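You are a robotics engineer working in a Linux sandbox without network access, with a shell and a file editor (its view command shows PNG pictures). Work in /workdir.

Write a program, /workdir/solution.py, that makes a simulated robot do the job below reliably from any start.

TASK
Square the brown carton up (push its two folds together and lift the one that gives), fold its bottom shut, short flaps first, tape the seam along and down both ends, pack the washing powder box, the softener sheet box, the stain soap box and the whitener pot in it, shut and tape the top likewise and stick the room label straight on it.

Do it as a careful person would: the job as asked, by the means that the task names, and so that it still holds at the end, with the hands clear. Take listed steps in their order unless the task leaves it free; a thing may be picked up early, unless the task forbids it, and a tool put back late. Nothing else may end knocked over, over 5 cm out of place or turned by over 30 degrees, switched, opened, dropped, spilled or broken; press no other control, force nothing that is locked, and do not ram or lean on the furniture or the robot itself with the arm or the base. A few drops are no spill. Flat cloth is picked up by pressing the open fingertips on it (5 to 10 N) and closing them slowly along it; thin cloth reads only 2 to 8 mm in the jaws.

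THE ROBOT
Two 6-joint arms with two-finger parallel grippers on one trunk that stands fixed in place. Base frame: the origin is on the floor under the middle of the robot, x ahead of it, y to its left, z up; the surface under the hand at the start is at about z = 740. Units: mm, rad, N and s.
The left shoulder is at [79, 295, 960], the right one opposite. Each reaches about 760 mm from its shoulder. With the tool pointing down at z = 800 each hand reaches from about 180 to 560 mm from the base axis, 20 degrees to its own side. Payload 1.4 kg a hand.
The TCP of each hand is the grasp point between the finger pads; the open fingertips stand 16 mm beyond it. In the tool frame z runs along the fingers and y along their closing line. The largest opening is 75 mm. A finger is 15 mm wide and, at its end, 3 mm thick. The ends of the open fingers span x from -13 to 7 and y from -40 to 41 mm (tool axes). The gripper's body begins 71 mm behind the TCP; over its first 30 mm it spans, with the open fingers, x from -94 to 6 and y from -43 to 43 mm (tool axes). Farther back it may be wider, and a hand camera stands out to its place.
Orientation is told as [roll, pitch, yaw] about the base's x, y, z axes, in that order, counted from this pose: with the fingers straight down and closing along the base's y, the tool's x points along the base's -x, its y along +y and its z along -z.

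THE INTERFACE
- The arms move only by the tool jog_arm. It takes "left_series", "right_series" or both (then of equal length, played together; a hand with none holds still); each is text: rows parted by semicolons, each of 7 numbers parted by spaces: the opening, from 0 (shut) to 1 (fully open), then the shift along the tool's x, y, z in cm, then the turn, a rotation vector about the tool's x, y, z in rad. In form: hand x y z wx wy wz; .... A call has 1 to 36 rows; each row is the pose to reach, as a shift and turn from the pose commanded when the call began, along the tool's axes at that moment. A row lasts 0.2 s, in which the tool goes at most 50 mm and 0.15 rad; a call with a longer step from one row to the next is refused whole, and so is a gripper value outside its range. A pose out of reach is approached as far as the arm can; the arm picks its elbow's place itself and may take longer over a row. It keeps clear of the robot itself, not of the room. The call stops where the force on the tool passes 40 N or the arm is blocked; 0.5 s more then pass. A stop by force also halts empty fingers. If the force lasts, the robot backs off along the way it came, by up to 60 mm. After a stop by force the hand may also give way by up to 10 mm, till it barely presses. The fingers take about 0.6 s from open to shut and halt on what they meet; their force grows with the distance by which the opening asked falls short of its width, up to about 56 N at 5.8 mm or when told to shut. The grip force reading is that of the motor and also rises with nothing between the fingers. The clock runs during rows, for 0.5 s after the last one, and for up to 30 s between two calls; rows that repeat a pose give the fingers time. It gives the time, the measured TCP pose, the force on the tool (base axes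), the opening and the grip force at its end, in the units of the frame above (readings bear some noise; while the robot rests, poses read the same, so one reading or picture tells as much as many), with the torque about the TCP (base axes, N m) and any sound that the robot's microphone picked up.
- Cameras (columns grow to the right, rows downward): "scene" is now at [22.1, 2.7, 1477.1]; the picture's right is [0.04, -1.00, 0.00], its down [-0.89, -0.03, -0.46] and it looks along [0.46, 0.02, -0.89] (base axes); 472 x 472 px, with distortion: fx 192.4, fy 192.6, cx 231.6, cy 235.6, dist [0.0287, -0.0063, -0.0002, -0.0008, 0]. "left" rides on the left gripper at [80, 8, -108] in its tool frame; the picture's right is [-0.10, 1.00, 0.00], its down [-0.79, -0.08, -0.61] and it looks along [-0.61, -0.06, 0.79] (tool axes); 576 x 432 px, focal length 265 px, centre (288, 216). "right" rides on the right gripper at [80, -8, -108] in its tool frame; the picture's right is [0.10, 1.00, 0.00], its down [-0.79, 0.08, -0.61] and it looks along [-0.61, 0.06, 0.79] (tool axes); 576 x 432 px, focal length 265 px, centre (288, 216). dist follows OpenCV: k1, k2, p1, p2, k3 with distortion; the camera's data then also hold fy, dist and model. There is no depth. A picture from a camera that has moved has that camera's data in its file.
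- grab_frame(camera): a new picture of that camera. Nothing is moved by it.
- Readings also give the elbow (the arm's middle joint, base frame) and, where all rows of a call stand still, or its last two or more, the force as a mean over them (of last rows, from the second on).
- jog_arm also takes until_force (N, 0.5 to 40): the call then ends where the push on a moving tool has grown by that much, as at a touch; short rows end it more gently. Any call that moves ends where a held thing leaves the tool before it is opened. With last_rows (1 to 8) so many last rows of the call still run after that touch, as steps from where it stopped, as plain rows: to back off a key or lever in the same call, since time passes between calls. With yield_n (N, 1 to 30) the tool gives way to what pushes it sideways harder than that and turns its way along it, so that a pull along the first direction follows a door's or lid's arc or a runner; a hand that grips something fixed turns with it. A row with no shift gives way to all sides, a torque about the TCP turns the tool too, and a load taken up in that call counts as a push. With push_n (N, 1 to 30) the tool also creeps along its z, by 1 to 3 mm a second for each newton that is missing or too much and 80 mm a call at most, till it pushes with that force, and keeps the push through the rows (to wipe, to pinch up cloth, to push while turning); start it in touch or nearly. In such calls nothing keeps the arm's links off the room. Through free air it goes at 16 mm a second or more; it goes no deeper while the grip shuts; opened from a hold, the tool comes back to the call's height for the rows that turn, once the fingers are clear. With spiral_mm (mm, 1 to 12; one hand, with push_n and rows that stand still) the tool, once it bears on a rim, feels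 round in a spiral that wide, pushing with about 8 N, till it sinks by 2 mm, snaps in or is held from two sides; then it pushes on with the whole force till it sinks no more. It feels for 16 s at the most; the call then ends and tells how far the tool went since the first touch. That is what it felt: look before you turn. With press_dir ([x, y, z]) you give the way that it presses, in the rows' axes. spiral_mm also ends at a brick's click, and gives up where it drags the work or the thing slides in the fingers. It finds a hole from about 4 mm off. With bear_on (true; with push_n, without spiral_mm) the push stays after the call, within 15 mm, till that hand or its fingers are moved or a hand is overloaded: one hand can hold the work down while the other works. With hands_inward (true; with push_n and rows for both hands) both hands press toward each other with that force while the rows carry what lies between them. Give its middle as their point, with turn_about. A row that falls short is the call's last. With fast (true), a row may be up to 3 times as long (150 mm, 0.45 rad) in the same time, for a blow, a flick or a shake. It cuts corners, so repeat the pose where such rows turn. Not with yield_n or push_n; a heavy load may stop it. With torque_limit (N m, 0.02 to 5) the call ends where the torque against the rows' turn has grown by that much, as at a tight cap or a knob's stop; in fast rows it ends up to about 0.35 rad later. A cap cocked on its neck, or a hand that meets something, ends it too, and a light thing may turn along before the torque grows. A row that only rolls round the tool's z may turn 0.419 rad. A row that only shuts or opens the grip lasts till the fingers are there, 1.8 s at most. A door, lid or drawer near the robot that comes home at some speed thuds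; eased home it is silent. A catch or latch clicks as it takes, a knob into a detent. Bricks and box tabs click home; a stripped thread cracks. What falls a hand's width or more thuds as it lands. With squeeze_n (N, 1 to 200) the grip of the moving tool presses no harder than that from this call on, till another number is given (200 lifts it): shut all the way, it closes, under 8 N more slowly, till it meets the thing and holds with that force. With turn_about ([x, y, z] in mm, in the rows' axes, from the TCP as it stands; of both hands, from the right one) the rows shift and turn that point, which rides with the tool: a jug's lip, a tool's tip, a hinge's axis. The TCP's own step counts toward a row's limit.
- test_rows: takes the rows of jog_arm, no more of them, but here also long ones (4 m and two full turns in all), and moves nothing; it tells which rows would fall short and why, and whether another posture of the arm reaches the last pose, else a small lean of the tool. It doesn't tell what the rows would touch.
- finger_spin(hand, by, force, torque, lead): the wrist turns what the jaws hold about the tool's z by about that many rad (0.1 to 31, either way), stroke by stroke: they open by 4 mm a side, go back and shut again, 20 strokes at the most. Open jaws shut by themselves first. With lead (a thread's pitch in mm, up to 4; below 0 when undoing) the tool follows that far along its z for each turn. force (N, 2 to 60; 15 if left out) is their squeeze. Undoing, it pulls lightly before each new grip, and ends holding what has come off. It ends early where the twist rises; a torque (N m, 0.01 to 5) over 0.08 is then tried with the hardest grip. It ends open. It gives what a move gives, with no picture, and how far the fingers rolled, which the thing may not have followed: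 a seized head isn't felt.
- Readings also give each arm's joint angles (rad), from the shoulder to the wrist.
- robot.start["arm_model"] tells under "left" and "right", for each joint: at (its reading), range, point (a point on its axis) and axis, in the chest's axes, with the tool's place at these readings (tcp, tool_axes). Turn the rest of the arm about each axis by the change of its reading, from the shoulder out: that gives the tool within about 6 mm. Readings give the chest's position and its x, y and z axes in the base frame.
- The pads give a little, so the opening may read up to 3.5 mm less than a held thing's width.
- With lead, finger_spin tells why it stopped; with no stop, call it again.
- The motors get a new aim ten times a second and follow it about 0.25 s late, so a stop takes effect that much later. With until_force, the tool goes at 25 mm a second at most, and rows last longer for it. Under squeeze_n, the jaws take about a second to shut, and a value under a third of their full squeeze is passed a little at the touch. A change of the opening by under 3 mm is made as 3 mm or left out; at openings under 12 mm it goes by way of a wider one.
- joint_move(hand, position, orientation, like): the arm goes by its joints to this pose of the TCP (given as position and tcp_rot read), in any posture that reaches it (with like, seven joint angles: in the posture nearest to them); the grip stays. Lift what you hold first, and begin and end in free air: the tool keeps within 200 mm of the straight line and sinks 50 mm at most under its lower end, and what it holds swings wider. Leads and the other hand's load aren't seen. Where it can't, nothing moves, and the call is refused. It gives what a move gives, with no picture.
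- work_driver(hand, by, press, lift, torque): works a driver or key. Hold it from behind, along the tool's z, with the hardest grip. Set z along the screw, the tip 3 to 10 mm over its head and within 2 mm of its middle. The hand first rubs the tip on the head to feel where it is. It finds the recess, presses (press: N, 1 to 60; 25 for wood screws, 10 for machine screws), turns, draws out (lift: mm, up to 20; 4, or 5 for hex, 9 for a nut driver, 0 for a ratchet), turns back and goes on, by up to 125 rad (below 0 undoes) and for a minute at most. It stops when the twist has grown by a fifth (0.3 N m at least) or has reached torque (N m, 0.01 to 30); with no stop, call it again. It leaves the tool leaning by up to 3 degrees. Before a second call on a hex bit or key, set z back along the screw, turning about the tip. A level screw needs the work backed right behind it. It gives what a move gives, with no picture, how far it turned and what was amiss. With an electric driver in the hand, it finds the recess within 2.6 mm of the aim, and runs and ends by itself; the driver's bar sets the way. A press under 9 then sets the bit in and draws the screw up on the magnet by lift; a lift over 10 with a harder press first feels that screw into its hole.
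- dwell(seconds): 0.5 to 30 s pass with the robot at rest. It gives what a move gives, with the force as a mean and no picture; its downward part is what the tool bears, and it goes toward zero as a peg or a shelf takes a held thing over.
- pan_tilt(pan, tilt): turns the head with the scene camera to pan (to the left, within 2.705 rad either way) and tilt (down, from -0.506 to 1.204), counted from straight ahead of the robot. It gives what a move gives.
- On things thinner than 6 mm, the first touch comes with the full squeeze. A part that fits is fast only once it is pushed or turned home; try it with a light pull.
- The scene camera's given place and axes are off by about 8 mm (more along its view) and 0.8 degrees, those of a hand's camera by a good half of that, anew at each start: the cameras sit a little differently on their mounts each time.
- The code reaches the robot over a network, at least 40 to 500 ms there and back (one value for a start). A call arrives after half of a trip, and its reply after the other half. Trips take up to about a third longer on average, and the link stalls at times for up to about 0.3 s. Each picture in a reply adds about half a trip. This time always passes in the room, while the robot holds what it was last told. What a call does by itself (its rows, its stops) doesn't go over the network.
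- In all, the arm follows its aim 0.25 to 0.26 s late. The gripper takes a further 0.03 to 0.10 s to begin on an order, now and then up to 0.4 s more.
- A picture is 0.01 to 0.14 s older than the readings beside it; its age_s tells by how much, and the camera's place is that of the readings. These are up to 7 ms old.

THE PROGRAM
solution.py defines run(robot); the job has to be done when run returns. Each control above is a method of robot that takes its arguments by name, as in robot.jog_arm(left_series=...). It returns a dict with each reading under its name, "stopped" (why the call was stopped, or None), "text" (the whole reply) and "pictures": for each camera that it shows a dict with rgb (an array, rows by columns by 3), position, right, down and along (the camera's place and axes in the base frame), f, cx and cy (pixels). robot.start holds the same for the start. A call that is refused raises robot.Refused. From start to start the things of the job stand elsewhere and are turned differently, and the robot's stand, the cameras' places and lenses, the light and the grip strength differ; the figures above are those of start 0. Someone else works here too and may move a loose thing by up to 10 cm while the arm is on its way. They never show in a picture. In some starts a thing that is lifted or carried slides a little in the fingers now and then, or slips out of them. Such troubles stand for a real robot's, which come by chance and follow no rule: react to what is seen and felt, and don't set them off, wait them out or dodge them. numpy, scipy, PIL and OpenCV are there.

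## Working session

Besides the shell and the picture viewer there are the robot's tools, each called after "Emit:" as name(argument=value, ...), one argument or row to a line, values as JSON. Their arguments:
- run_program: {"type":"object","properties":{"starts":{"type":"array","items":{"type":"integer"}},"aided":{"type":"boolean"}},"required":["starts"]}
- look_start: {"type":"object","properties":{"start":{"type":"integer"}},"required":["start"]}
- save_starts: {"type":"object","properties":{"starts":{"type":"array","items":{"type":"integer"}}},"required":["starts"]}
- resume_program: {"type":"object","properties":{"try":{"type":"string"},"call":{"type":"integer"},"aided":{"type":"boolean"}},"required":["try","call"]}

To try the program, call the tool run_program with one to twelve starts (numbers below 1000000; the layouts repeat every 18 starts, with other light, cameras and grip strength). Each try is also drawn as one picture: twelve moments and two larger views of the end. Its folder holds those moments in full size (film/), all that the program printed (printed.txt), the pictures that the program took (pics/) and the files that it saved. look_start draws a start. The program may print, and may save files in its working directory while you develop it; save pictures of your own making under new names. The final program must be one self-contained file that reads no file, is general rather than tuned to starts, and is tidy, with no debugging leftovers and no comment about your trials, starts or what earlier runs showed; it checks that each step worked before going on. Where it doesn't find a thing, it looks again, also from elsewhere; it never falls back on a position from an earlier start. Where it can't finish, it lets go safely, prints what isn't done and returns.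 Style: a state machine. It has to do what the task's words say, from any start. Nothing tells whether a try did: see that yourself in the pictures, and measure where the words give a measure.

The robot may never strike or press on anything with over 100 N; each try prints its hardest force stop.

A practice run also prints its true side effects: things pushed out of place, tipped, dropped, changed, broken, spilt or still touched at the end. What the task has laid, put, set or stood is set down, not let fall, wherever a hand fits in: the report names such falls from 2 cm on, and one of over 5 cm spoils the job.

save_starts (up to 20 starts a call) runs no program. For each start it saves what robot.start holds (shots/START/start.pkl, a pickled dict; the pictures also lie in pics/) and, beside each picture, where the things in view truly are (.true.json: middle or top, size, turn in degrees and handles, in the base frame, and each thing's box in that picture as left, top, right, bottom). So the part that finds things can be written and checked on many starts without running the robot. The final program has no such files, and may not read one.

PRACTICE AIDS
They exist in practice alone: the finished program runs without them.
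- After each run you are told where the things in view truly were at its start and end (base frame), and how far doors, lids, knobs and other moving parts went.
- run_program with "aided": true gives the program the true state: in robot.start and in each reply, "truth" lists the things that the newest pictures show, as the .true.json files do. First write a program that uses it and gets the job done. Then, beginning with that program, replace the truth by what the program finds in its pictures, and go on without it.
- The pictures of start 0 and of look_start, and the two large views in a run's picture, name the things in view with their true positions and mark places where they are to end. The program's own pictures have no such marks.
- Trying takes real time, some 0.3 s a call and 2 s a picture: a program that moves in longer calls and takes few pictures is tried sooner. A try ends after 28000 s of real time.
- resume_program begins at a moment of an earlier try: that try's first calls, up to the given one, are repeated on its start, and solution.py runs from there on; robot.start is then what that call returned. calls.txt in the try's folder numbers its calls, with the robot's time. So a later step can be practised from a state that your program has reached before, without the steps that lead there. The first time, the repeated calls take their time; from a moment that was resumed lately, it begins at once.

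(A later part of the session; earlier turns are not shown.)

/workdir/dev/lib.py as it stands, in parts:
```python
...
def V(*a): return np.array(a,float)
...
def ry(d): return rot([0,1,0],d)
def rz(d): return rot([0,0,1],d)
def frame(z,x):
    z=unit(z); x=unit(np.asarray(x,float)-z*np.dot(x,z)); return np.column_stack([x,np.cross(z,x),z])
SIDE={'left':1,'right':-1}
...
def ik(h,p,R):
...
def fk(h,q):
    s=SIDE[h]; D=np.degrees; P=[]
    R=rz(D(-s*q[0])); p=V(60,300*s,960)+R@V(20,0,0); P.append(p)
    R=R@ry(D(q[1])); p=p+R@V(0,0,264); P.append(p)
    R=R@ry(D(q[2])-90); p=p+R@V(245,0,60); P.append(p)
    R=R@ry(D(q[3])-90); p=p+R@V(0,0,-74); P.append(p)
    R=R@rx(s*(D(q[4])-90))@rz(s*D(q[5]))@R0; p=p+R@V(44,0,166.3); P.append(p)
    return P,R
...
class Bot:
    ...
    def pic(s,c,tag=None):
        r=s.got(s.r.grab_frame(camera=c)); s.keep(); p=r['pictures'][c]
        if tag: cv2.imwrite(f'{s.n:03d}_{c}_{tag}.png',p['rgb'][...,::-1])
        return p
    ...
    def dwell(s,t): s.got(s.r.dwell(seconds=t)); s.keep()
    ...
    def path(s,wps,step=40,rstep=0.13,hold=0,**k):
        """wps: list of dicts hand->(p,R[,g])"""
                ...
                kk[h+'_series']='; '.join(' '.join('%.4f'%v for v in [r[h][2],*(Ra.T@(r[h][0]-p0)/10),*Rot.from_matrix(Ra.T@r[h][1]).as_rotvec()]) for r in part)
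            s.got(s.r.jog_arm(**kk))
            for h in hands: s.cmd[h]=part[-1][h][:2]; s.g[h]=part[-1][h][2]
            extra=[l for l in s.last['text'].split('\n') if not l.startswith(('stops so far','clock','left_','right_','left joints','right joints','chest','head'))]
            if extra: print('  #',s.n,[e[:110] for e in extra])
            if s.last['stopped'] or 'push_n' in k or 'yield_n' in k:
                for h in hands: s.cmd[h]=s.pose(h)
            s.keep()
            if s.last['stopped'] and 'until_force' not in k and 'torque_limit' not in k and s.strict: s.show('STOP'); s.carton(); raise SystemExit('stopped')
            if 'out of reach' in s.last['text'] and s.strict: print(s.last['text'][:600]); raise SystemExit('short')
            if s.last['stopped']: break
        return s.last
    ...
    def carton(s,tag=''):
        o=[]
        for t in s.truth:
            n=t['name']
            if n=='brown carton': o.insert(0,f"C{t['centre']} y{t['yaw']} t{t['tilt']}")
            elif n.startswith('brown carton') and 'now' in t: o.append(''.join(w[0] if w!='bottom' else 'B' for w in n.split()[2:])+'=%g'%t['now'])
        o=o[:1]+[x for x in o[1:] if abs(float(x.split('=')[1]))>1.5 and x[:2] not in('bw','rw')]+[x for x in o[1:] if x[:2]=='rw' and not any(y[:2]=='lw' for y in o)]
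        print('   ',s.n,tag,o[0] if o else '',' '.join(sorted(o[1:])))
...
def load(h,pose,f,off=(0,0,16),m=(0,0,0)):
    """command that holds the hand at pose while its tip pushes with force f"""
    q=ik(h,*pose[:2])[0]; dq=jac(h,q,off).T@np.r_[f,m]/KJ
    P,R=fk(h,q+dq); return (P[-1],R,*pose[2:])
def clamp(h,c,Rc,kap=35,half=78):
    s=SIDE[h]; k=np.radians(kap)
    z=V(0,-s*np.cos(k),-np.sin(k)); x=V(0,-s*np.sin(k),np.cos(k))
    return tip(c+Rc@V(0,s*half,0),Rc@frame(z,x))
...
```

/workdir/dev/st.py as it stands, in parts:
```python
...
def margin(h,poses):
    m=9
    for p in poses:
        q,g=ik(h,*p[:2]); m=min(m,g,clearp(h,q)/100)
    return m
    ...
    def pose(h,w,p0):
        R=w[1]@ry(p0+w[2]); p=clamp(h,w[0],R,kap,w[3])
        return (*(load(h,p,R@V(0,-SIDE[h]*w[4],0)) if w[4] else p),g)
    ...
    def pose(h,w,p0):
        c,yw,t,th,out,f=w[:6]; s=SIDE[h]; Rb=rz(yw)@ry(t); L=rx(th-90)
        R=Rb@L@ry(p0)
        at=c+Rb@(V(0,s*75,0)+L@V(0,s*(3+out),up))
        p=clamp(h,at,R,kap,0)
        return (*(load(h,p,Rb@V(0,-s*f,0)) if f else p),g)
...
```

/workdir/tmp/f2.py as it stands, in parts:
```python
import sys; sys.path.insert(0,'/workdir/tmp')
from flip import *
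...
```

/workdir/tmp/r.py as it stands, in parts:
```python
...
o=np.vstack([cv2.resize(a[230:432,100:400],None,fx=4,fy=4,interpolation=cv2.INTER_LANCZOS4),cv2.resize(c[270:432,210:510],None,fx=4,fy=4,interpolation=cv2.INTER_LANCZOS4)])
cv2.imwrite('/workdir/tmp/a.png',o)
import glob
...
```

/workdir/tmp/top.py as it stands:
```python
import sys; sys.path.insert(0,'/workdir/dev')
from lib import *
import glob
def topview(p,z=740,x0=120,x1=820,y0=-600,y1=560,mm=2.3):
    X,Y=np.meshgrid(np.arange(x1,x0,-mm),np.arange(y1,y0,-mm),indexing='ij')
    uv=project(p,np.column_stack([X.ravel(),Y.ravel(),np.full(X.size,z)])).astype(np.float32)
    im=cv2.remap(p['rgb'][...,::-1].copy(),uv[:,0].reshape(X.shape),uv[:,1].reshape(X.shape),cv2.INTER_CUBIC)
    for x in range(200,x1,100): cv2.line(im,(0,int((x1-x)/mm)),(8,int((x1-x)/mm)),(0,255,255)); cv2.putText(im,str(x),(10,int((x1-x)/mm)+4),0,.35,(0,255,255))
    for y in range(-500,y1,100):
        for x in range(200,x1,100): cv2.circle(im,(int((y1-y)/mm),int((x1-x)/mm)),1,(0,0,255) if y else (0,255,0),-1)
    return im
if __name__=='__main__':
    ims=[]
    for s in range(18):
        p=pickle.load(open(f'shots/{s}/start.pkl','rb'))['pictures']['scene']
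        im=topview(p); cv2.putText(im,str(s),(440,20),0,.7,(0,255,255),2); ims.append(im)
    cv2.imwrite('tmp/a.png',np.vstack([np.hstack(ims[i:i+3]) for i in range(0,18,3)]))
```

Emit:
resume_program(
  try="022_start0",
  call=21,
  aided=true,
)

```text
start 0: the program ran to its end; ended at 66 s after 12 calls; force stops 0; side effects: none; picture: runs/024_start0/film.png
truly, at the start (base frame, mm): brown carton middle [308.0, -19.0, 742.0], turned -90.0 degrees; washing powder box middle [401.0, 391.0, 760.0], turned 145.0 degrees; brown carton inside top [266.0, -19.0, 818.0], turned -90.0 degrees; softener sheet box middle [352.0, 321.0, 757.0], turned 145.0 degrees; stain soap box middle [335.0, 222.0, 757.0], turned 145.0 degrees; whitener pot middle [264.0, 271.0, 764.0], turned 145.0 degrees; room label middle [550.0, -365.0, 815.0], turned -108.0 degrees; brown carton left bottom flap middle [226.0, 17.0, 748.0], turned to 0.0 degrees (shut 90.0, open 0.0); brown carton left wall middle [308.0, 16.0, 748.0], turned to 2.0 degrees (shut 90.0, open 0.0); brown carton front bottom flap middle [222.0, -18.0, 742.0], turned to 0.0 degrees (shut 90.0, open 0.0); brown carton left top flap middle [391.0, 16.0, 748.0], turned to 0.0 degrees (shut 90.0, open 0.0); brown carton front top flap middle [395.0, -19.0, 742.0], turned to 0.0 degrees (shut 90.0, open 0.0); brown carton back bottom flap middle [221.0, -168.0, 751.0], turned to 0.0 degrees (shut 90.0, open 0.0); brown carton back wall middle [307.0, -169.0, 751.0], turned to 178.0 degrees (shut 90.0, open 0.0); goods tray middle [350.0, 319.0, 746.0], turned 145.0 degrees; brown carton back top flap middle [394.0, -169.0, 751.0], turned to 0.0 degrees (shut 90.0, open 0.0)
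truly, at the end (base frame, mm): brown carton middle [399.0, 103.0, 759.0], turned -91.0 degrees; washing powder box middle [401.0, 391.0, 760.0], turned 145.0 degrees; brown carton inside top [357.0, 92.0, 835.0], turned -91.0 degrees; softener sheet box middle [352.0, 321.0, 757.0], turned 145.0 degrees; stain soap box middle [334.0, 223.0, 757.0], turned 144.0 degrees; whitener pot middle [264.0, 271.0, 764.0], turned 145.0 degrees; brown carton left wall middle [400.0, 142.0, 808.0], turned to 30.5 degrees (shut 90.0, open 0.0); brown carton left top flap middle [482.0, 141.0, 808.0], turned to 0.0 degrees (shut 90.0, open 0.0); brown carton front top flap middle [485.0, 101.0, 760.0], turned to 0.7 degrees (shut 90.0, open 0.0); brown carton back wall middle [396.0, -37.0, 818.0], turned to 149.5 degrees (shut 90.0, open 0.0); brown carton back top flap middle [482.0, -39.0, 818.0], turned to 0.0 degrees (shut 90.0, open 0.0); brown carton right wall middle [395.0, -76.0, 769.0], turned to 30.5 degrees (shut 90.0, open 0.0); brown carton left bottom flap middle [318.0, 144.0, 808.0], turned to 0.0 degrees (shut 90.0, open 0.0); brown carton right top flap middle [478.0, -78.0, 769.0], turned to 0.3 degrees (shut 90.0, open 0.0); brown carton front bottom flap middle [313.0, 105.0, 760.0], turned to 0.7 degrees (shut 90.0, open 0.0); brown carton back bottom flap middle [310.0, -35.0, 817.0], turned to 0.0 degrees (shut 90.0, open 0.0)
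truly, parts that move: brown carton left bottom flap turns from 90 (shut) to 0 (open) degrees: 0 at the start, 0 to 0 on the way, 0 at the end; brown carton left wall turns from 90 (shut) to 0 (open) degrees: 2 at the start, 2 to 116.1 on the way, 30.5 at the end; brown carton front bottom flap turns from 90 (shut) to 0 (open) degrees: 0 at the start, 0 to 0.7 on the way, 0.7 at the end; brown carton left top flap turns from 90 (shut) to 0 (open) degrees: 0 at the start, 0 to 0 on the way, 0 at the end; brown carton front top flap turns from 90 (shut) to 0 (open) degrees: 0 at the start, 0 to 0.7 on the way, 0.7 at the end; brown carton back bottom flap turns from 90 (shut) to 0 (open) degrees: 0 at the start, 0 to 0 on the way, 0 at the end; brown carton back wall turns from 90 (shut) to 0 (open) degrees: 178 at the start, 63.9 to 178 on the way, 149.5 at the end; brown carton back top flap turns from 90 (shut) to 0 (open) degrees: 0 at the start, 0 to 0 on the way, 0 at the end
    22  C[407.0, 47.0, 853.0] y-91.0 t87 lw=95.2
22  l p [410.3  46.6 987.3] err [12.  -5.4  5. ] rerr [-0.9 -2.1  1.2] F [ 5.6 -3.2  1.9] w 39.3 0.0
22  r p [ 407.7 -122.4  759.6] err [-1.5 -4.7 -4.3] rerr [-2.5  0.9 -0.8] F [-3.7 -0.2  2.1] w 2.3 0.0
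    23  C[403.0, 99.0, 759.0] y-92.0 t9 lw=44.4
    24  C[403.0, 99.0, 759.0] y-92.0 t9 lw=44.4
    25  C[399.0, 103.0, 759.0] y-91.0 t9 lw=33.9
    26  C[399.0, 103.0, 759.0] y-91.0 t9 lw=33.9
26  l p [379.3  40.1 901.3] err [ 1.6  4.6 -2.1] rerr [0.6 0.4 1.2] F [-1.8  1.6  2.9] w 74.9 0.2
26  r p [ 383.2 -104.2  900.9] err [ 4.3 -1.8  1. ] rerr [-0.5 -0.8 -0.9] F [ 1.1 -2.   4.1] w 74.6 0.0
    27  C[399.0, 103.0, 759.0] y-91.0 t9 lw=33.9
    28  C[399.0, 103.0, 759.0] y-91.0 t9 lw=33.9
    29  C[399.0, 103.0, 759.0] y-91.0 t9 lw=33.9
    30  C[399.0, 103.0, 759.0] y-91.0 t9 lw=28.9
30  l p [431.7  37.  888.3] err [ 2.1 -1.6  8.9] rerr [ 0.6 -1.8 -0.3] F [-0.2  0.5  3.6] w 74.9 0.0
30  r p [433.7 -89.3 883.5] err [ 1.8 -0.2  6.6] rerr [-1.  -1.6  0.5] F [ 1.8 -0.3  3. ] w 74.6 0.1
    31  C[399.0, 103.0, 759.0] y-91.0 t9 lw=30.5
    33  C[399.0, 103.0, 759.0] y-91.0 t9 lw=30.5
```

```bash
cd /workdir
cat > solution.py <<'E'
import sys; sys.path.insert(0,'/workdir/dev')
from st import *
def diag(c,th,out=0,g=.53,**k):
    t=np.radians(th); d=0.5*np.sqrt(220**2+150**2+2*220*150*np.cos(t))+3-20/np.tan(t/2)+out
    return dict(k,**{h:(*clamp(h,V(*c),np.eye(3),40,d),g) for h in SIDE})
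def run(robot):
    b=Bot(robot,res=(23,33))
    b.path([diag((400,-16,900),47,90),diag((510,-16,880),47,90),diag((512,-16,865),47,0,n=8)],hold=1); b.carton()
    b.path([diag((512,-16,865),60,n=3),diag((390,-16,865),60,n=12)],hold=1); b.carton()
    c=(390,-16,865)
    for th,w in ((90,0),(115,0),(115,30),(135,0)):
        b.path([diag(c,th,n=8)],hold=2); b.carton('in')
        if w: b.dwell(w)
        b.path([diag(c,45,20,n=16)],hold=2); b.carton('out')
        b.dwell(3); b.carton()
    b.pic('scene')
E
```

```text
(no output)
```

Emit:
resume_program(
  try="023_start0",
  call=33,
  aided=true,
)

```text
start 0: the program crashed; ended at 69 s after 1 calls; force stops 0; side effects: kit carton right is still touched; kit carton back is still touched; picture: runs/025_start0/film.png
truly, at the start (base frame, mm): brown carton middle [308.0, -19.0, 742.0], turned -90.0 degrees; washing powder box middle [401.0, 391.0, 760.0], turned 145.0 degrees; brown carton inside top [266.0, -19.0, 818.0], turned -90.0 degrees; softener sheet box middle [352.0, 321.0, 757.0], turned 145.0 degrees; stain soap box middle [335.0, 222.0, 757.0], turned 145.0 degrees; whitener pot middle [264.0, 271.0, 764.0], turned 145.0 degrees; room label middle [550.0, -365.0, 815.0], turned -108.0 degrees; brown carton left bottom flap middle [226.0, 17.0, 748.0], turned to 0.0 degrees (shut 90.0, open 0.0); brown carton left wall middle [308.0, 16.0, 748.0], turned to 2.0 degrees (shut 90.0, open 0.0); brown carton front bottom flap middle [222.0, -18.0, 742.0], turned to 0.0 degrees (shut 90.0, open 0.0); brown carton left top flap middle [391.0, 16.0, 748.0], turned to 0.0 degrees (shut 90.0, open 0.0); brown carton front top flap middle [395.0, -19.0, 742.0], turned to 0.0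 degrees (shut 90.0, open 0.0); brown carton back bottom flap middle [221.0, -168.0, 751.0], turned to 0.0 degrees (shut 90.0, open 0.0); brown carton back wall middle [307.0, -169.0, 751.0], turned to 178.0 degrees (shut 90.0, open 0.0); goods tray middle [350.0, 319.0, 746.0], turned 145.0 degrees; brown carton back top flap middle [394.0, -169.0, 751.0], turned to 0.0 degrees (shut 90.0, open 0.0)
truly, at the end (base frame, mm): brown carton middle [467.0, 46.0, 864.0], turned -111.0 degrees; washing powder box middle [401.0, 391.0, 760.0], turned 145.0 degrees; brown carton inside top [539.0, 19.0, 906.0], turned -111.0 degrees; softener sheet box middle [352.0, 321.0, 757.0], turned 145.0 degrees; stain soap box middle [335.0, 222.0, 757.0], turned 145.0 degrees; whitener pot middle [264.0, 271.0, 764.0], turned 145.0 degrees; room label middle [550.0, -365.0, 815.0], turned -108.0 degrees; brown carton right wall middle [467.0, -123.0, 864.0], turned to 51.6 degrees (shut 90.0, open 0.0); brown carton left wall middle [548.0, 85.0, 864.0], turned to 51.6 degrees (shut 90.0, open 0.0); brown carton back wall middle [548.0, -84.0, 864.0], turned to 128.4 degrees (shut 90.0, open 0.0); brown carton right bottom flap middle [468.0, -122.0, 946.0], turned to 1.4 degrees (shut 90.0, open 0.0); brown carton left bottom flap middle [548.0, 85.0, 946.0], turned to -0.2 degrees (shut 90.0, open 0.0); brown carton right top flap middle [467.0, -122.0, 782.0], turned to 0.2 degrees (shut 90.0, open 0.0); brown carton left top flap middle [547.0, 85.0, 782.0], turned to 1.5 degrees (shut 90.0, open 0.0); brown carton back bottom flap middle [548.0, -84.0, 950.0], turned to -0.1 degrees (shut 90.0, open 0.0); brown carton front bottom flap middle [468.0, 46.0, 950.0], turned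 to 0.7 degrees (shut 90.0, open 0.0)
truly, parts that move: brown carton left bottom flap turns from 90 (shut) to 0 (open) degrees: 0 at the start, -0.2 to 0 on the way, -0.2 at the end; brown carton left wall turns from 90 (shut) to 0 (open) degrees: 2 at the start, 2 to 116.1 on the way, 51.6 at the end; brown carton front bottom flap turns from 90 (shut) to 0 (open) degrees: 0 at the start, 0 to 0.7 on the way, 0.7 at the end; brown carton left top flap turns from 90 (shut) to 0 (open) degrees: 0 at the start, 0 to 1.7 on the way, 1.5 at the end; brown carton front top flap turns from 90 (shut) to 0 (open) degrees: 0 at the start, 0 to 1.4 on the way, 0 at the end; brown carton back bottom flap turns from 90 (shut) to 0 (open) degrees: 0 at the start, -0.1 to 0 on the way, -0.1 at the end; brown carton back wall turns from 90 (shut) to 0 (open) degrees: 178 at the start, 63.9 to 178 on the way, 128.4 at the end; brown carton back top flap turns from 90 (shut) to 0 (open) degrees: 0 at the start, 0 to 2 on the way, 1.5 at the end
  # 34 ['stopped in row 16 (left hand): the held thing left the tool; the commanded pose is now the measured one']
34 STOP l p [512.7 134.4 871.6] err [0. 0. 0.] rerr [0. 0. 0.] F [ 0.4 -0.4  0. ] w 38.3 4.3
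34 STOP r p [ 512.7 -168.6  861.6] err [0. 0. 0.] rerr [0. 0. 0.] F [ 1.  -0.4 -0.8] w 39.6 0.3
    34  C[467.0, 46.0, 864.0] y-111.0 t90 lw=51.6
stopped
```

```bash
cd /workdir; python - <<'E'
s=open('dev/lib.py').read()
s=s.replace("""            if s.last['stopped'] and 'until_force' not in k""","""            if s.last['stopped'] and 'left the tool' in s.last['text']:
                i=int(s.last['text'].split('stopped in row ')[1].split()[0].strip(':;,')); rows=part[max(0,i-2):]+rows; continue
            if s.last['stopped'] and 'until_force' not in k""")
open('dev/lib.py','w').write(s)
E
```

```text
(no output)
```

Emit:
resume_program(
  try="023_start0",
  call=33,
  aided=true,
)

```text
start 0: the program ran to its end; ended at 150 s after 19 calls; force stops 0; side effects: none; picture: runs/026_start0/film.png
truly, at the start (base frame, mm): brown carton middle [308.0, -19.0, 742.0], turned -90.0 degrees; washing powder box middle [401.0, 391.0, 760.0], turned 145.0 degrees; brown carton inside top [266.0, -19.0, 818.0], turned -90.0 degrees; softener sheet box middle [352.0, 321.0, 757.0], turned 145.0 degrees; stain soap box middle [335.0, 222.0, 757.0], turned 145.0 degrees; whitener pot middle [264.0, 271.0, 764.0], turned 145.0 degrees; room label middle [550.0, -365.0, 815.0], turned -108.0 degrees; brown carton left bottom flap middle [226.0, 17.0, 748.0], turned to 0.0 degrees (shut 90.0, open 0.0); brown carton left wall middle [308.0, 16.0, 748.0], turned to 2.0 degrees (shut 90.0, open 0.0); brown carton front bottom flap middle [222.0, -18.0, 742.0], turned to 0.0 degrees (shut 90.0, open 0.0); brown carton left top flap middle [391.0, 16.0, 748.0], turned to 0.0 degrees (shut 90.0, open 0.0); brown carton front top flap middle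 [395.0, -19.0, 742.0], turned to 0.0 degrees (shut 90.0, open 0.0); brown carton back bottom flap middle [221.0, -168.0, 751.0], turned to 0.0 degrees (shut 90.0, open 0.0); brown carton back wall middle [307.0, -169.0, 751.0], turned to 178.0 degrees (shut 90.0, open 0.0); goods tray middle [350.0, 319.0, 746.0], turned 145.0 degrees; brown carton back top flap middle [394.0, -169.0, 751.0], turned to 0.0 degrees (shut 90.0, open 0.0)
truly, at the end (base frame, mm): brown carton middle [303.0, 55.0, 864.0], turned -174.0 degrees; washing powder box middle [401.0, 391.0, 760.0], turned 145.0 degrees; brown carton inside top [311.0, -21.0, 906.0], turned -174.0 degrees; softener sheet box middle [352.0, 321.0, 757.0], turned 145.0 degrees; stain soap box middle [335.0, 222.0, 757.0], turned 145.0 degrees; whitener pot middle [264.0, 271.0, 764.0], turned 145.0 degrees; room label middle [550.0, -365.0, 815.0], turned -108.0 degrees; brown carton back wall middle [319.0, -98.0, 864.0], turned to 89.9 degrees (shut 90.0, open 0.0); brown carton back bottom flap middle [319.0, -98.0, 950.0], turned to -0.1 degrees (shut 90.0, open 0.0); brown carton back top flap middle [319.0, -97.0, 778.0], turned to 0.2 degrees (shut 90.0, open 0.0); brown carton front bottom flap middle [303.0, 55.0, 950.0], turned to 0.7 degrees (shut 90.0, open 0.0); brown carton front top flap middle [303.0, 55.0, 778.0], turned to 0.9 degrees (shut 90.0, open 0.0); brown carton left wall middle [422.0, -10.0, 864.0], turned to 90.1 degrees (shut 90.0, open 0.0); brown carton left bottom flap middle [423.0, -10.0, 946.0], turned to -0.2 degrees (shut 90.0, open 0.0); brown carton left top flap middle [422.0, -10.0, 782.0], turned to 1.3 degrees (shut 90.0, open 0.0); goods tray middle [350.0, 319.0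, 746.0], turned 145.0 degrees
truly, parts that move: brown carton left bottom flap turns from 90 (shut) to 0 (open) degrees: 0 at the start, -0.2 to 0 on the way, -0.2 at the end; brown carton left wall turns from 90 (shut) to 0 (open) degrees: 2 at the start, 2 to 120.9 on the way, 90.1 at the end; brown carton front bottom flap turns from 90 (shut) to 0 (open) degrees: 0 at the start, 0 to 0.7 on the way, 0.7 at the end; brown carton left top flap turns from 90 (shut) to 0 (open) degrees: 0 at the start, 0 to 1.3 on the way, 1.3 at the end; brown carton front top flap turns from 90 (shut) to 0 (open) degrees: 0 at the start, -3.8 to 1.1 on the way, 0.9 at the end; brown carton back bottom flap turns from 90 (shut) to 0 (open) degrees: 0 at the start, -0.1 to 0 on the way, -0.1 at the end; brown carton back wall turns from 90 (shut) to 0 (open) degrees: 178 at the start, 59.1 to 178 on the way, 89.9 at the end; brown carton back top flap turns from 90 (shut) to 0 (open) degrees: 0 at the start, 0 to 0.2 on the way, 0.2 at the end
  # 34 ['stopped in row 16 (left hand): the held thing left the tool; the commanded pose is now the measured one']
    35  C[468.0, 47.0, 864.0] y-111.0 t90 lw=51.4
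    36  C[348.0, 51.0, 865.0] y-112.0 t89 lw=52.8
    37 in C[351.0, 48.0, 864.0] y-113.0 t89 lw=55.1
  # 38 ['stopped in row 13 (right hand): the held thing left the tool; the commanded pose is now the measured one']
    39 out C[342.0, 49.0, 864.0] y-112.0 t90 lw=52.2
    40  C[342.0, 49.0, 864.0] y-112.0 t90 lw=52.2
    41 in C[353.0, 42.0, 864.0] y-120.0 t90 ftf=-3.8 lw=70.7
  # 42 ['stopped in row 13 (left hand): the held thing left the tool; the commanded pose is now the measured one']
    43 out C[333.0, 41.0, 864.0] y-117.0 t90 lw=68.2
    44  C[333.0, 41.0, 864.0] y-117.0 t90 lw=68.2
    45 in C[309.0, 4.0, 864.0] y-133.0 t90 lw=119.5
    47 out C[319.0, 30.0, 864.0] y-123.0 t90 lw=86.5
    48  C[319.0, 30.0, 864.0] y-123.0 t90 lw=86.5
    49 in C[293.0, 50.0, 864.0] y-178.0 t90 lw=116.6
    50 out C[303.0, 55.0, 864.0] y-174.0 t90 lw=90.1
    51  C[303.0, 55.0, 864.0] y-174.0 t90 lw=90.1
```

```bash
cd /workdir
cat > dev/gun.py <<'E'
from st import *
ROLL=V(141.5,-50.5,0); 
def grip(gam,ug=-85,flip=1,deep=8):
    """tool pose in gun frame"""
    g=np.radians(gam); z=V(np.sin(g),0,-np.cos(g)); x=flip*V(-np.cos(g),0,-np.sin(g))
    return V(ug,-17,0)+deep*z,frame(z,x)
def gunR(psi,beta):
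    b=np.radians(beta); u=V(np.cos(b),0,-np.sin(b)); v=V(np.sin(b),0,np.cos(b))
    return rz(psi)@np.column_stack([u,v,np.cross(u,v)])
def hand(roller,Rg,G): return roller+Rg@(G[0]-ROLL),Rg@G[1]
def tpath(H):
    return [(150,H-40,85),(122,H-50,85),(122,H+5,85),(90,H+12,75),(30,H+12,70),(-40,H+12,50),(-110,H+12,35),(-122,H-30,35),(-122,H-75,35),(-122,H-75,60)]
if __name__=='__main__':
  for cx in (360,420):
    for flip in (1,-1):
      print('cx',cx,'flip',flip,' psi 15..-75')
      for gam in (-30,-15,0,15,30,45):
        G=grip(gam,flip=flip); o=[]
        for psi in range(15,-76,-15):
            o.append('/'.join('%5.2f'%margin('right',[hand(V(cx,-20,z)+rz(psi)@V(s,0,0),gunR(psi,be),G) for s,z,be in tpath(H)]) for H in (911,836)))
        print('%4d'%gam,'  '.join(o))
E
cd dev; python gun.py
```

```text
cx 360 flip 1  psi 15..-75
 -30 -1.74/-1.91  -1.18/-1.41  -0.85/-1.11  -1.04/-1.04  -1.04/-1.04  -1.06/-1.06  -0.97/-1.01
 -15 -1.73/-1.92  -0.90/-1.32  -1.04/-1.04  -1.04/-1.04  -1.02/-1.02  -1.08/-1.08  -0.97/-0.97
   0 -1.00/-1.57  -1.00/-1.35  -1.00/-1.00  -1.00/-1.00  -1.00/-1.00  -1.00/-1.00  -1.00/-1.00
  15 -0.22/-2.21  -0.41/-1.29  -0.56/-0.56  -0.72/-0.72  -0.84/-0.84  -0.95/-0.95  -1.07/-1.07
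  30 -0.57/-1.09  -0.38/-0.38  -0.64/-0.64  -0.85/-0.85  -1.07/-1.07  -1.05/-1.05  -1.08/-1.08
  45 -0.90/-0.45  -0.60/-0.60  -0.90/-0.90  -1.08/-1.08  -0.99/-0.99  -1.03/-1.03  -2.09/-1.75
cx 360 flip -1  psi 15..-75
 -30 -2.40/-2.20  -1.30/-1.75  -0.61/-1.11  -0.35/-0.80  -0.28/-0.64  -0.24/-0.71  -0.24/-0.83
 -15 -3.06/-2.68  -0.21/-1.68  -0.11/-0.76   0.00/-0.37   0.15/-0.19   0.23/-0.21   0.26/-0.25
   0 -0.37/-1.63  -0.08/-1.06   0.21/-0.26   0.39/ 0.03   0.53/ 0.14   0.49/ 0.14   0.34/ 0.14
  15 -0.63/-0.87   0.10/-0.10   0.40/ 0.23   0.58/ 0.23   0.44/ 0.23   0.30/ 0.23  -0.56/-0.18
  30 -1.10/-0.39  -0.30/ 0.12   0.43/ 0.30   0.43/ 0.30   0.33/ 0.30  -0.77/-0.27  -2.37/-1.96
  45 -1.48/-0.71  -0.91/-0.10  -0.34/ 0.34   0.20/ 0.34  -0.59/-0.13  -2.07/-1.59  -3.35/-2.95
cx 420 flip 1  psi 15..-75
 -30 -2.65/-2.55  -1.20/-1.39  -0.88/-1.01  -1.06/-1.06  -1.08/-1.08  -1.03/-1.03  -1.00/-1.00
 -15 -2.34/-2.16  -0.95/-1.13  -1.08/-1.08  -1.07/-1.07  -1.00/-1.00  -1.08/-1.08  -0.99/-0.99
   0 -1.00/-1.00  -1.00/-1.00  -1.00/-1.00  -1.00/-1.00  -1.00/-1.00  -1.00/-1.00  -1.00/-1.00
  15 -1.24/-0.87  -0.32/-0.85  -0.53/-0.53  -0.71/-0.71  -0.83/-0.83  -0.93/-0.93  -1.04/-1.04
  30 -1.49/-1.04  -0.42/-0.23  -0.52/-0.52  -0.72/-0.72  -0.92/-0.92  -1.01/-1.01  -1.07/-1.07
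  45 -1.74/-1.21  -0.91/-0.32  -0.61/-0.61  -0.90/-0.90  -0.99/-0.99  -1.08/-1.08  -2.11/-1.76
cx 420 flip -1  psi 15..-75
 -30 -3.03/-2.90  -1.28/-1.67  -0.61/-1.06  -0.33/-0.72  -0.21/-0.51  -0.19/-0.54  -0.21/-0.63
 -15 -3.05/-2.92  -0.22/-1.43  -0.11/-0.74   0.02/-0.36   0.17/-0.18   0.29/-0.20   0.36/-0.16
   0 -0.10/-2.38  -0.07/-1.00   0.18/-0.28   0.38/ 0.02   0.53/ 0.14   0.61/ 0.14   0.45/ 0.20
  15 -1.57/-1.03  -0.34/-0.14   0.35/ 0.23   0.73/ 0.23   0.57/ 0.23   0.41/ 0.30  -0.50/-0.16
  30 -1.91/-1.29  -1.07/-0.38  -0.29/ 0.30   0.41/ 0.30   0.42/ 0.30  -0.50/-0.00  -2.19/-1.77
  45 -2.23/-1.54  -1.64/-0.89  -1.04/-0.25  -0.46/ 0.34  -0.28/ 0.29  -1.93/-1.45  -3.42/-3.01
```

```bash
cd /workdir/dev; cat > ../tmp/s.py <<'E'
import sys; sys.path.insert(0,'/workdir/dev')
from gun import *
import itertools
res=[]
for gam,psi,cx,cy,ug in itertools.product((10,20,30,40,50,60),range(-30,61,10),(350,410),(-120,-70,-20,30),(-85,)):
    G=grip(gam,ug=ug,flip=1)
    ms=[[min(ik('right',*hand(V(cx,cy,z)+rz(psi)@V(s,0,0),gunR(psi,be),G))[1],9) for s,z,be in tpath(H)] for H in (911,836)]
    res.append((np.min(ms),gam,psi,cx,cy,ms))
res.sort(key=lambda r:-r[0])
for r in res[:8]: print(np.round(r[0],2),r[1:5],np.round(r[5][0],1),np.round(r[5][1],1))
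res.sort(key=lambda r:-np.min(np.array(r[5])[:,3:]))
for r in res[:4]: print(np.round(r[0],2),r[1:5],np.round(r[5][0],1),np.round(r[5][1],1))
import json,glob
for s in range(18):
    for f in glob.glob(f'/workdir/shots/{s}/pics/*true.json'):
        t=[t for t in json.load(open(f))['things'] if 'gun' in t['name']]
        if t:
            t=t[0]; c=V(*t['centre']); Rg=rz(t['yaw']); o=[]
            for flip in (1,-1):
                for gam in (0,15):
                    G=grip(gam,flip=flip); q,m=ik('right',c+Rg@G[0],Rg@G[1]); o.append('%5.2f(%4d)'%(m,np.degrees(q[5])))
            print(s,t['centre'],t['yaw'],t.get('size'),*o); break
E
python ../tmp/s.py
```

```text
-0.26 (30, 10, 350, 30) [-0.2  0.1 -0.1  0.  -0.  -0.1 -0.1 -0.1 -0.1 -0.3] [ 0.1  0.1  0.1  0.  -0.  -0.1 -0.1 -0.1 -0.2 -0.3]
-0.27 (30, 0, 410, -20) [-0.3  0.  -0.2  0.  -0.  -0.1 -0.1 -0.1 -0.1 -0.3] [ 0.1  0.   0.   0.  -0.  -0.1 -0.1 -0.1 -0.2 -0.3]
-0.31 (30, -10, 410, -120) [ 0.2  0.2  0.2  0.1  0.1 -0.  -0.2 -0.2 -0.2 -0.2] [ 0.2  0.2  0.2  0.1  0.1 -0.  -0.2 -0.2 -0.3 -0.2]
-0.34 (30, 0, 410, 30) [-0.3 -0.1 -0.3 -0.1 -0.2 -0.1 -0.1 -0.1 -0.1 -0.3] [-0.1 -0.1 -0.1 -0.1 -0.2 -0.1 -0.1 -0.1 -0.1 -0.3]
-0.36 (50, 0, 350, -120) [-0.2  0.1 -0.4  0.2  0.3  0.  -0.3 -0.2 -0.2 -0.2] [ 0.3  0.4  0.2  0.3  0.3  0.  -0.3 -0.2 -0.2 -0.2]
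-0.37 (20, 0, 410, 30) [-0.2 -0.3 -0.3 -0.2 -0.3 -0.2 -0.1 -0.1 -0.1 -0.4] [-0.2 -0.3 -0.3 -0.2 -0.3 -0.2 -0.1 -0.1 -0.3 -0.4]
-0.37 (40, 10, 350, -20) [-0.3  0.1 -0.4  0.2  0.2  0.  -0.2 -0.3 -0.3 -0.1] [ 0.2  0.2  0.2  0.2  0.2  0.  -0.2 -0.3 -0.3 -0.1]
-0.38 (30, -10, 410, -70) [ 0.  -0.  -0.  -0.  -0.1 -0.2 -0.2 -0.2 -0.2 -0.4] [ 0.  -0.  -0.  -0.  -0.1 -0.2 -0.2 -0.2 -0.2 -0.4]
-1.34 (40, 10, 410, 30) [-1.3 -0.9 -1.3 -0.   0.1  0.  -0.  -0.1 -0.1 -0.1] [-0.8 -0.3 -0.7  0.1  0.1  0.  -0.  -0.1 -0.2 -0.1]
-1.45 (50, 10, 410, -20) [-1.4 -0.9 -1.4 -0.1  0.2  0.1 -0.1 -0.1 -0.1  0. ] [-0.9 -0.4 -0.8  0.3  0.2  0.1 -0.1 -0.1 -0.2  0. ]
-1.34 (50, 20, 350, 30) [-1.3 -0.8 -1.3 -0.1  0.2  0.1 -0.1 -0.2 -0.2  0. ] [-0.7 -0.2 -0.7  0.3  0.2  0.1 -0.1 -0.2 -0.2  0. ]
-1.06 (30, 10, 410, 30) [-1.1 -0.6 -1.   0.1  0.1  0.   0.   0.   0.  -0.1] [-0.6 -0.1 -0.4  0.1  0.1  0.   0.  -0.1 -0.2 -0.1]
1 [457.0, -474.0, 769.0] 4.0 [307.0, 125.0, 58.0]  0.84( -32)  1.10( -35) -0.37( 139) -0.31( 135)
6 [399.0, -333.0, 769.0] 8.0 [307.0, 125.0, 58.0]  0.86( -18)  0.61( -20) -0.64( 154) -0.56( 150)
12 [341.0, -372.0, 769.0] -3.0 [307.0, 125.0, 58.0]  0.63( -16)  0.39( -19) -0.64( 154) -0.53( 148)
```

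```bash
cd /workdir
cat > dev/col.py <<'E'
from st import *
import itertools
def boxpts(lo,hi,n=3): return np.array(list(itertools.product(*[np.linspace(a,b,n) for a,b in zip(lo,hi)])))
def handpts(h,g,tips=True):
    P=[]; w=g*37.5
    for s in (1,-1):
        for z in ([16,5] if tips else [])+[-12,-30,-55,-71]:
            k=min(1,(16-z)/71)
            for x in (7,-3-27*k,-13-52*k):
                for y in (w,w+3+22*k): P.append((x,s*y,z))
    P=np.array(P,float)
    cyl=np.array([(-44+33*np.cos(a),33*np.sin(a),z) for a in np.arange(8)*np.pi/4 for z in (-120,-145,-170,-195)])
    cam=boxpts((-22,-22,-26),(22,22,0))@ry(-38).T+V(80,8*SIDE[h],-108)
    return np.vstack([P,boxpts((-94,-43,-101),(6,43,-71)),cyl,cam,[(30,0,-125)]])
def hpts(h,pose,tips=True,g=None):
    g=pose[2] if len(pose)>2 else (g or 0)
    return pose[0]+handpts(h,g,tips)@pose[1].T
def armballs(h,pose):
    q,m=ik(h,*pose[:2]); P,R=fk(h,q); o=[]
    for a,b,r in ((P[0],P[1],42),(P[1],P[2],36),(P[2],P[3],36)):
        o+=[(*(a+(b-a)*t),r) for t in np.linspace(0,1,7)]
    return np.array(o),m
def boxd(P,c,R,half):
    d=np.abs((P-c)@R)-half
    return np.linalg.norm(np.maximum(d,0),axis=1)+np.minimum(d.max(1),0)
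def panels(c,Rc,fl=(0,0,0,0),low=(0,0,0,0),hollow=True):
    """c wall centre; Rc x seam, z up; fl angles of upper flaps (-x,+x,-y,+y), None = absent"""
    o=[]
    for i,(n,d,L) in enumerate(((V(-1,0,0),110,75),(V(1,0,0),110,75),(V(0,-1,0),75,110),(V(0,1,0),75,110))):
        t=np.cross(V(0,0,1),n); ez=V(0,0,1)
        o.append((c+Rc@(n*d),Rc@np.column_stack([t,n,ez]),V(L,2,48)))
        for sg,ang in ((1,fl[i]),(-1,low[i])):
            if ang is None: continue
            a=np.radians(ang); u=sg*ez*np.cos(a)-n*np.sin(a)
            o.append((c+Rc@(n*d+sg*48*ez+37.5*u),Rc@np.column_stack([t,np.cross(u,t),u]),V(L,2,37.5)))
    return o
PLAT=(V(-100,0,600),np.eye(3),V(255,600,290)); MAST=(V(-40,0,1200),np.eye(3),V(45,35,400)); TABLE=(V(400,0,640),np.eye(3),V(900,900,100))
def clear(h,pose,obs=(),tips=False):
    """ik margin, hand clearance to obs, arm/hand clearance to platform, mast"""
    B,m=armballs(h,pose); P=hpts(h,pose,tips)
    co=min([99]+[min(boxd(P,*o).min(),(boxd(B[:,:3],*o)-B[:,3]).min()) for o in obs])
    cr=min(min(boxd(P,*o).min(),(boxd(B[7:,:3],*o)-B[7:,3]).min()) for o in (PLAT,MAST,TABLE))
    return m,co,cr
def armarm(L,R,extra=None):
    S=[]
    for h,p in (('left',L),('right',R)):
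        P=hpts(h,p); S.append(np.vstack([armballs(h,p)[0],np.column_stack([P,np.full(len(P),3)])]))
    if extra is not None: S[1]=np.vstack([S[1],extra])
    return (np.linalg.norm(S[0][:,None,:3]-S[1][None,:,:3],axis=2)-S[0][:,None,3]-S[1][None,:,3]).min()
def score(h,poses,obs=(),tips=False):
    """worst margin: joints in rad, clearances in units of 80 mm"""
    r=np.array([clear(h,p,obs[i] if obs and isinstance(obs[0],list) else obs,tips) for i,p in enumerate(poses)]).min(0)
    return min(r[0],r[1]/80,r[2]/80),r
E
cat > tmp/s.py <<'E'
import sys; sys.path.insert(0,'/workdir/dev')
from col import *
# clamp feasibility: best (kap,p) for a standing tube at clamp yaw a
for half in (78,113):
  for z in (865,):
    for a in (-45,-30,-15,0,15,30,45):
        o=[]
        for h in SIDE:
            c=V(400,-20,z); obs=panels(c,rz(a+(90 if half>100 else 0)))
            ok={}
            for kap in (20,30,40):
                good=[p for p in range(-120,121,10) if score(h,[(*clamp(h,c,rz(a)@ry(p),kap,half),1)],obs)[0]>.1]
                ok[kap]=(good[0],good[-1],len(good)) if good else None
            o.append(ok)
        print(half,a,o)
E
python tmp/s.py
```

```text
78 -45 [{20: None, 30: None, 40: (-80, -30, 6)}, {20: None, 30: None, 40: None}]
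78 -30 [{20: (-60, -30, 4), 30: (-90, -10, 9), 40: (-80, 0, 9)}, {20: None, 30: None, 40: None}]
78 -15 [{20: (-80, 20, 11), 30: (-80, 20, 11), 40: (-70, 20, 10)}, {20: None, 30: (-50, -50, 1), 40: (-50, -50, 1)}]
78 0 [{20: (-70, 60, 7), 30: (-60, 50, 12), 40: (-60, 40, 11)}, {20: (-70, 50, 13), 30: (-70, 40, 12), 40: (-60, 40, 11)}]
78 15 [{20: None, 30: None, 40: None}, {20: (-80, 10, 10), 30: (-80, 20, 11), 40: (-80, 20, 11)}]
78 30 [{20: None, 30: None, 40: None}, {20: None, 30: (-70, -20, 6), 40: (-80, -10, 8)}]
78 45 [{20: None, 30: None, 40: None}, {20: None, 30: None, 40: (-70, -40, 4)}]
113 -45 [{20: None, 30: None, 40: (-70, -40, 4)}, {20: None, 30: None, 40: None}]
113 -30 [{20: None, 30: (-70, -20, 6), 40: (-80, -10, 8)}, {20: None, 30: None, 40: None}]
113 -15 [{20: (-80, 10, 10), 30: (-80, 10, 10), 40: (-80, 10, 10)}, {20: (-50, 80, 3), 30: (-50, 70, 6), 40: (-50, 60, 6)}]
113 0 [{20: (-70, 50, 13), 30: (-70, 40, 12), 40: (-60, 40, 11)}, {20: (-70, 40, 12), 30: (-70, 40, 12), 40: (-70, 30, 11)}]
113 15 [{20: None, 30: (-50, -50, 1), 40: (-50, -50, 1)}, {20: (-60, 0, 7), 30: (-80, 10, 10), 40: (-80, 10, 10)}]
113 30 [{20: None, 30: None, 40: None}, {20: None, 30: (-70, -30, 5), 40: (-80, -10, 8)}]
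113 45 [{20: None, 30: None, 40: None}, {20: None, 30: None, 40: (-70, -50, 3)}]
```

```bash
cd /workdir; cat > tmp/s.py <<'E'
import sys; sys.path.insert(0,'/workdir/dev')
from col import *
from gun import *
from multiprocessing import Pool
GP=np.array([(35.5+40*np.cos(a),8.5+40*np.sin(a),w,15) for a in np.arange(8)*np.pi/4 for w in (-14,14)]+[(141.5,-50.5,w,12) for w in (-17,0,17)]+[(u,-17,0,16) for u in range(-140,-20,25)]+[(95,-40,-20,12)])
def gballs(roller,Rg): return np.column_stack([roller+(GP[:,:3]-ROLL)@Rg.T,GP[:,3]])
def tp(H): return [(150,H-40,85),(122,H-50,85),(122,H+5,85),(90,H+12,80),(20,H+12,80),(-40,H+12,50),(-110,H+12,35),(-122,H-75,35),(-122,H-75,60)]
def job(a):
    psi,cx,cy=a; best=None; Y=rz(psi)
    for gam in (-10,0,10,20,30):
        G=grip(gam,ug=-55,flip=-1)
        S={H:[(V(cx,cy,z)+Y@V(s,0,0),gunR(psi,be)) for s,z,be in tp(H)] for H in (911,836)}
        Ps={H:[(*hand(*g,G),.4) for g in S[H]] for H in S}
        sc=min(score('right',Ps[H])[0] for H in S)
        if best is None or sc>best[0]: best=(sc,gam,S,Ps)
    sc,gam,S,Ps=best; out=[]
    for H in S:
        box=[(V(cx,cy,H-60),Y,V(110,75,60))]
        def ev(L,idx):
            m=score('left',[L],box)[1]; m=min(m[0],m[2]/80,(m[1]+15)/80)
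            if m<0: return m
            return min(m,min(armarm(L,Ps[H][i],gballs(*S[H][i])) for i in idx)/80)
        h1=max((round(ev((*tip(V(cx,cy,H)+Y@V(-70,0,0),Y@ry(-p)@R0),1),(0,1,3,4)),2),p) for p in (0,10,20,30,40))
        h2=max((round(ev((*tip(V(cx,cy,H)+Y@V(s,52,0),rz(az)@ry(-p)@rz(ro)@R0),0),(4,5,6,7,8)),2),s,az,p,ro) for s in (70,) for az in (-110,-80,-50,-20) for p in (30,50) for ro in (-90,0,90))
        out+=[h1,h2]
    return a,round(sc,2),gam,out
if __name__=='__main__':
    with Pool(8) as P:
        for r in P.map(job,[(psi,cx,cy) for psi in (-10,-20,-40,-60,-80,-90) for cx,cy in ((400,-20),(400,-70))]): print(str(r).replace('np.float64',''))
E
nproc; time python tmp/s.py
```

```text
2
((-10, 400, -20), (-0.17), 30, [((0.45), 30), ((0.31), 70, -80, 30, 90), ((0.21), 20), ((0.31), 70, -80, 30, 90)])
((-10, 400, -70), (-0.17), 30, [((0.45), 30), ((0.31), 70, -80, 30, 90), ((0.21), 20), ((0.31), 70, -80, 30, 90)])
((-20, 400, -20), (-0.26), 10, [((0.45), 30), ((0.3), 70, -80, 50, 90), ((0.26), 30), ((0.34), 70, -110, 50, 0)])
((-20, 400, -70), (-0.26), 10, [((0.45), 30), ((0.3), 70, -80, 50, 90), ((0.26), 30), ((0.3), 70, -80, 50, 90)])
((-40, 400, -20), (-0.29), 10, [((0.45), 30), ((0.01), 70, -80, 50, 0), ((0.45), 30), ((0.08), 70, -110, 50, 0)])
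((-40, 400, -70), (-0.29), 10, [((0.45), 30), ((0.03), 70, -80, 50, 0), ((0.45), 30), ((0.06), 70, -110, 50, 0)])
((-60, 400, -20), (0.06), 10, [((0.45), 30), ((-0.05), 70, -110, 50, 0), ((0.45), 30), ((-0.05), 70, -110, 30, 0)])
((-60, 400, -70), (0.06), 10, [((0.45), 30), ((-0.04), 70, -80, 50, -90), ((0.45), 30), ((-0.02), 70, -110, 50, 0)])
((-80, 400, -20), (0.07), 0, [((0.45), 30), ((-0.06), 70, -80, 50, -90), ((0.45), 30), ((-0.04), 70, -110, 30, 0)])
((-80, 400, -70), (0.27), 10, [((0.45), 30), ((-0.02), 70, -50, 30, 0), ((0.45), 30), ((-0.05), 70, -80, 30, -90)])
((-90, 400, -20), (-0.03), 0, [((0.45), 30), ((-0.03), 70, -80, 50, -90), ((0.45), 30), ((-0.03), 70, -80, 50, -90)])
((-90, 400, -70), (0.17), 0, [((0.45), 30), ((-0.02), 70, -50, 30, 0), ((0.45), 30), ((-0.02), 70, -80, 30, -90)])
real	0m4.343s
user	0m7.081s
sys	0m1.256s
```

```bash
cd /workdir; cat > tmp/s.py <<'E'
import sys; sys.path.insert(0,'/workdir/dev')
from col import *
from gun import *
np.set_printoptions(precision=2)
def tp(H): return [(150,H-40,85),(122,H-50,85),(122,H+5,85),(20,H+12,80),(-110,H+12,40),(-122,H-70,40),(-122,H-70,60)]
for psi,cx,cy in ((-10,420,-20),(-20,400,-20),(-20,430,-20),(-30,400,-20),(-30,430,-20),(-30,430,30)):
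  for gam in (10,20,30):
    G=grip(gam,ug=-55,flip=-1); o=[]
    for H in (911,836):
        r=np.array([clear('right',(*hand(V(cx,cy,z)+rz(psi)@V(s,0,0),gunR(psi,be),G),.4)) for s,z,be in tp(H)])
        o.append('ik %.2f@%d clr %d@%d'%(r[:,0].min(),r[:,0].argmin(),r[:,2].min(),r[:,2].argmin()))
    print(psi,cx,cy,gam,o)
E
python tmp/s.py; python - <<'E'
import sys; sys.path.insert(0,'/workdir/dev'); sys.path.insert(0,'/workdir/tmp')
from top import *
ims=[]
for s in range(18):
    p=pickle.load(open(f'/workdir/shots/{s}/start.pkl','rb'))['pictures']['scene']
    im=topview(p,mm=3.6); cv2.putText(im,str(s),(270,20),0,.7,(0,255,255),2); ims.append(im)
cv2.imwrite('/workdir/tmp/a.png',np.vstack([np.hstack(ims[i:i+5]) if i<15 else np.hstack(ims[15:]+[ims[0]*0]*2) for i in range(0,18,5)]))
E
```

```text
-10 420 -20 10 ['ik 0.18@5 clr 45@5', 'ik 0.03@5 clr -1@5']
-10 420 -20 20 ['ik 0.26@2 clr 40@5', 'ik 0.14@5 clr 3@5']
-10 420 -20 30 ['ik -0.26@2 clr 35@5', 'ik 0.26@5 clr 2@5']
-20 400 -20 10 ['ik 0.36@5 clr 24@5', 'ik 0.16@5 clr -10@5']
-20 400 -20 20 ['ik 0.50@5 clr 4@5', 'ik 0.38@5 clr -13@5']
-20 400 -20 30 ['ik 0.50@2 clr -8@5', 'ik 0.52@5 clr -11@5']
-20 430 -20 10 ['ik 0.37@5 clr 53@5', 'ik 0.15@5 clr -1@5']
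-20 430 -20 20 ['ik 0.50@5 clr 31@5', 'ik 0.38@5 clr 0@5']
-20 430 -20 30 ['ik 0.12@2 clr 21@5', 'ik 0.51@5 clr 2@5']
-30 400 -20 10 ['ik 0.59@5 clr 12@5', 'ik 0.30@5 clr -17@5']
-30 400 -20 20 ['ik 0.74@5 clr 3@5', 'ik 0.57@6 clr -14@5']
-30 400 -20 30 ['ik 0.63@5 clr 6@5', 'ik 0.63@5 clr -11@5']
-30 430 -20 10 ['ik 0.60@5 clr 42@5', 'ik 0.29@5 clr -1@5']
-30 430 -20 20 ['ik 0.74@5 clr 33@5', 'ik 0.60@6 clr 0@5']
-30 430 -20 30 ['ik 0.61@2 clr 33@5', 'ik 0.71@5 clr 2@5']
-30 430 30 10 ['ik 0.71@5 clr 42@5', 'ik 0.40@5 clr -1@5']
-30 430 30 20 ['ik 0.82@5 clr 35@5', 'ik 0.72@5 clr 0@5']
-30 430 30 30 ['ik 0.46@2 clr 30@5', 'ik 0.70@5 clr 2@5']
```

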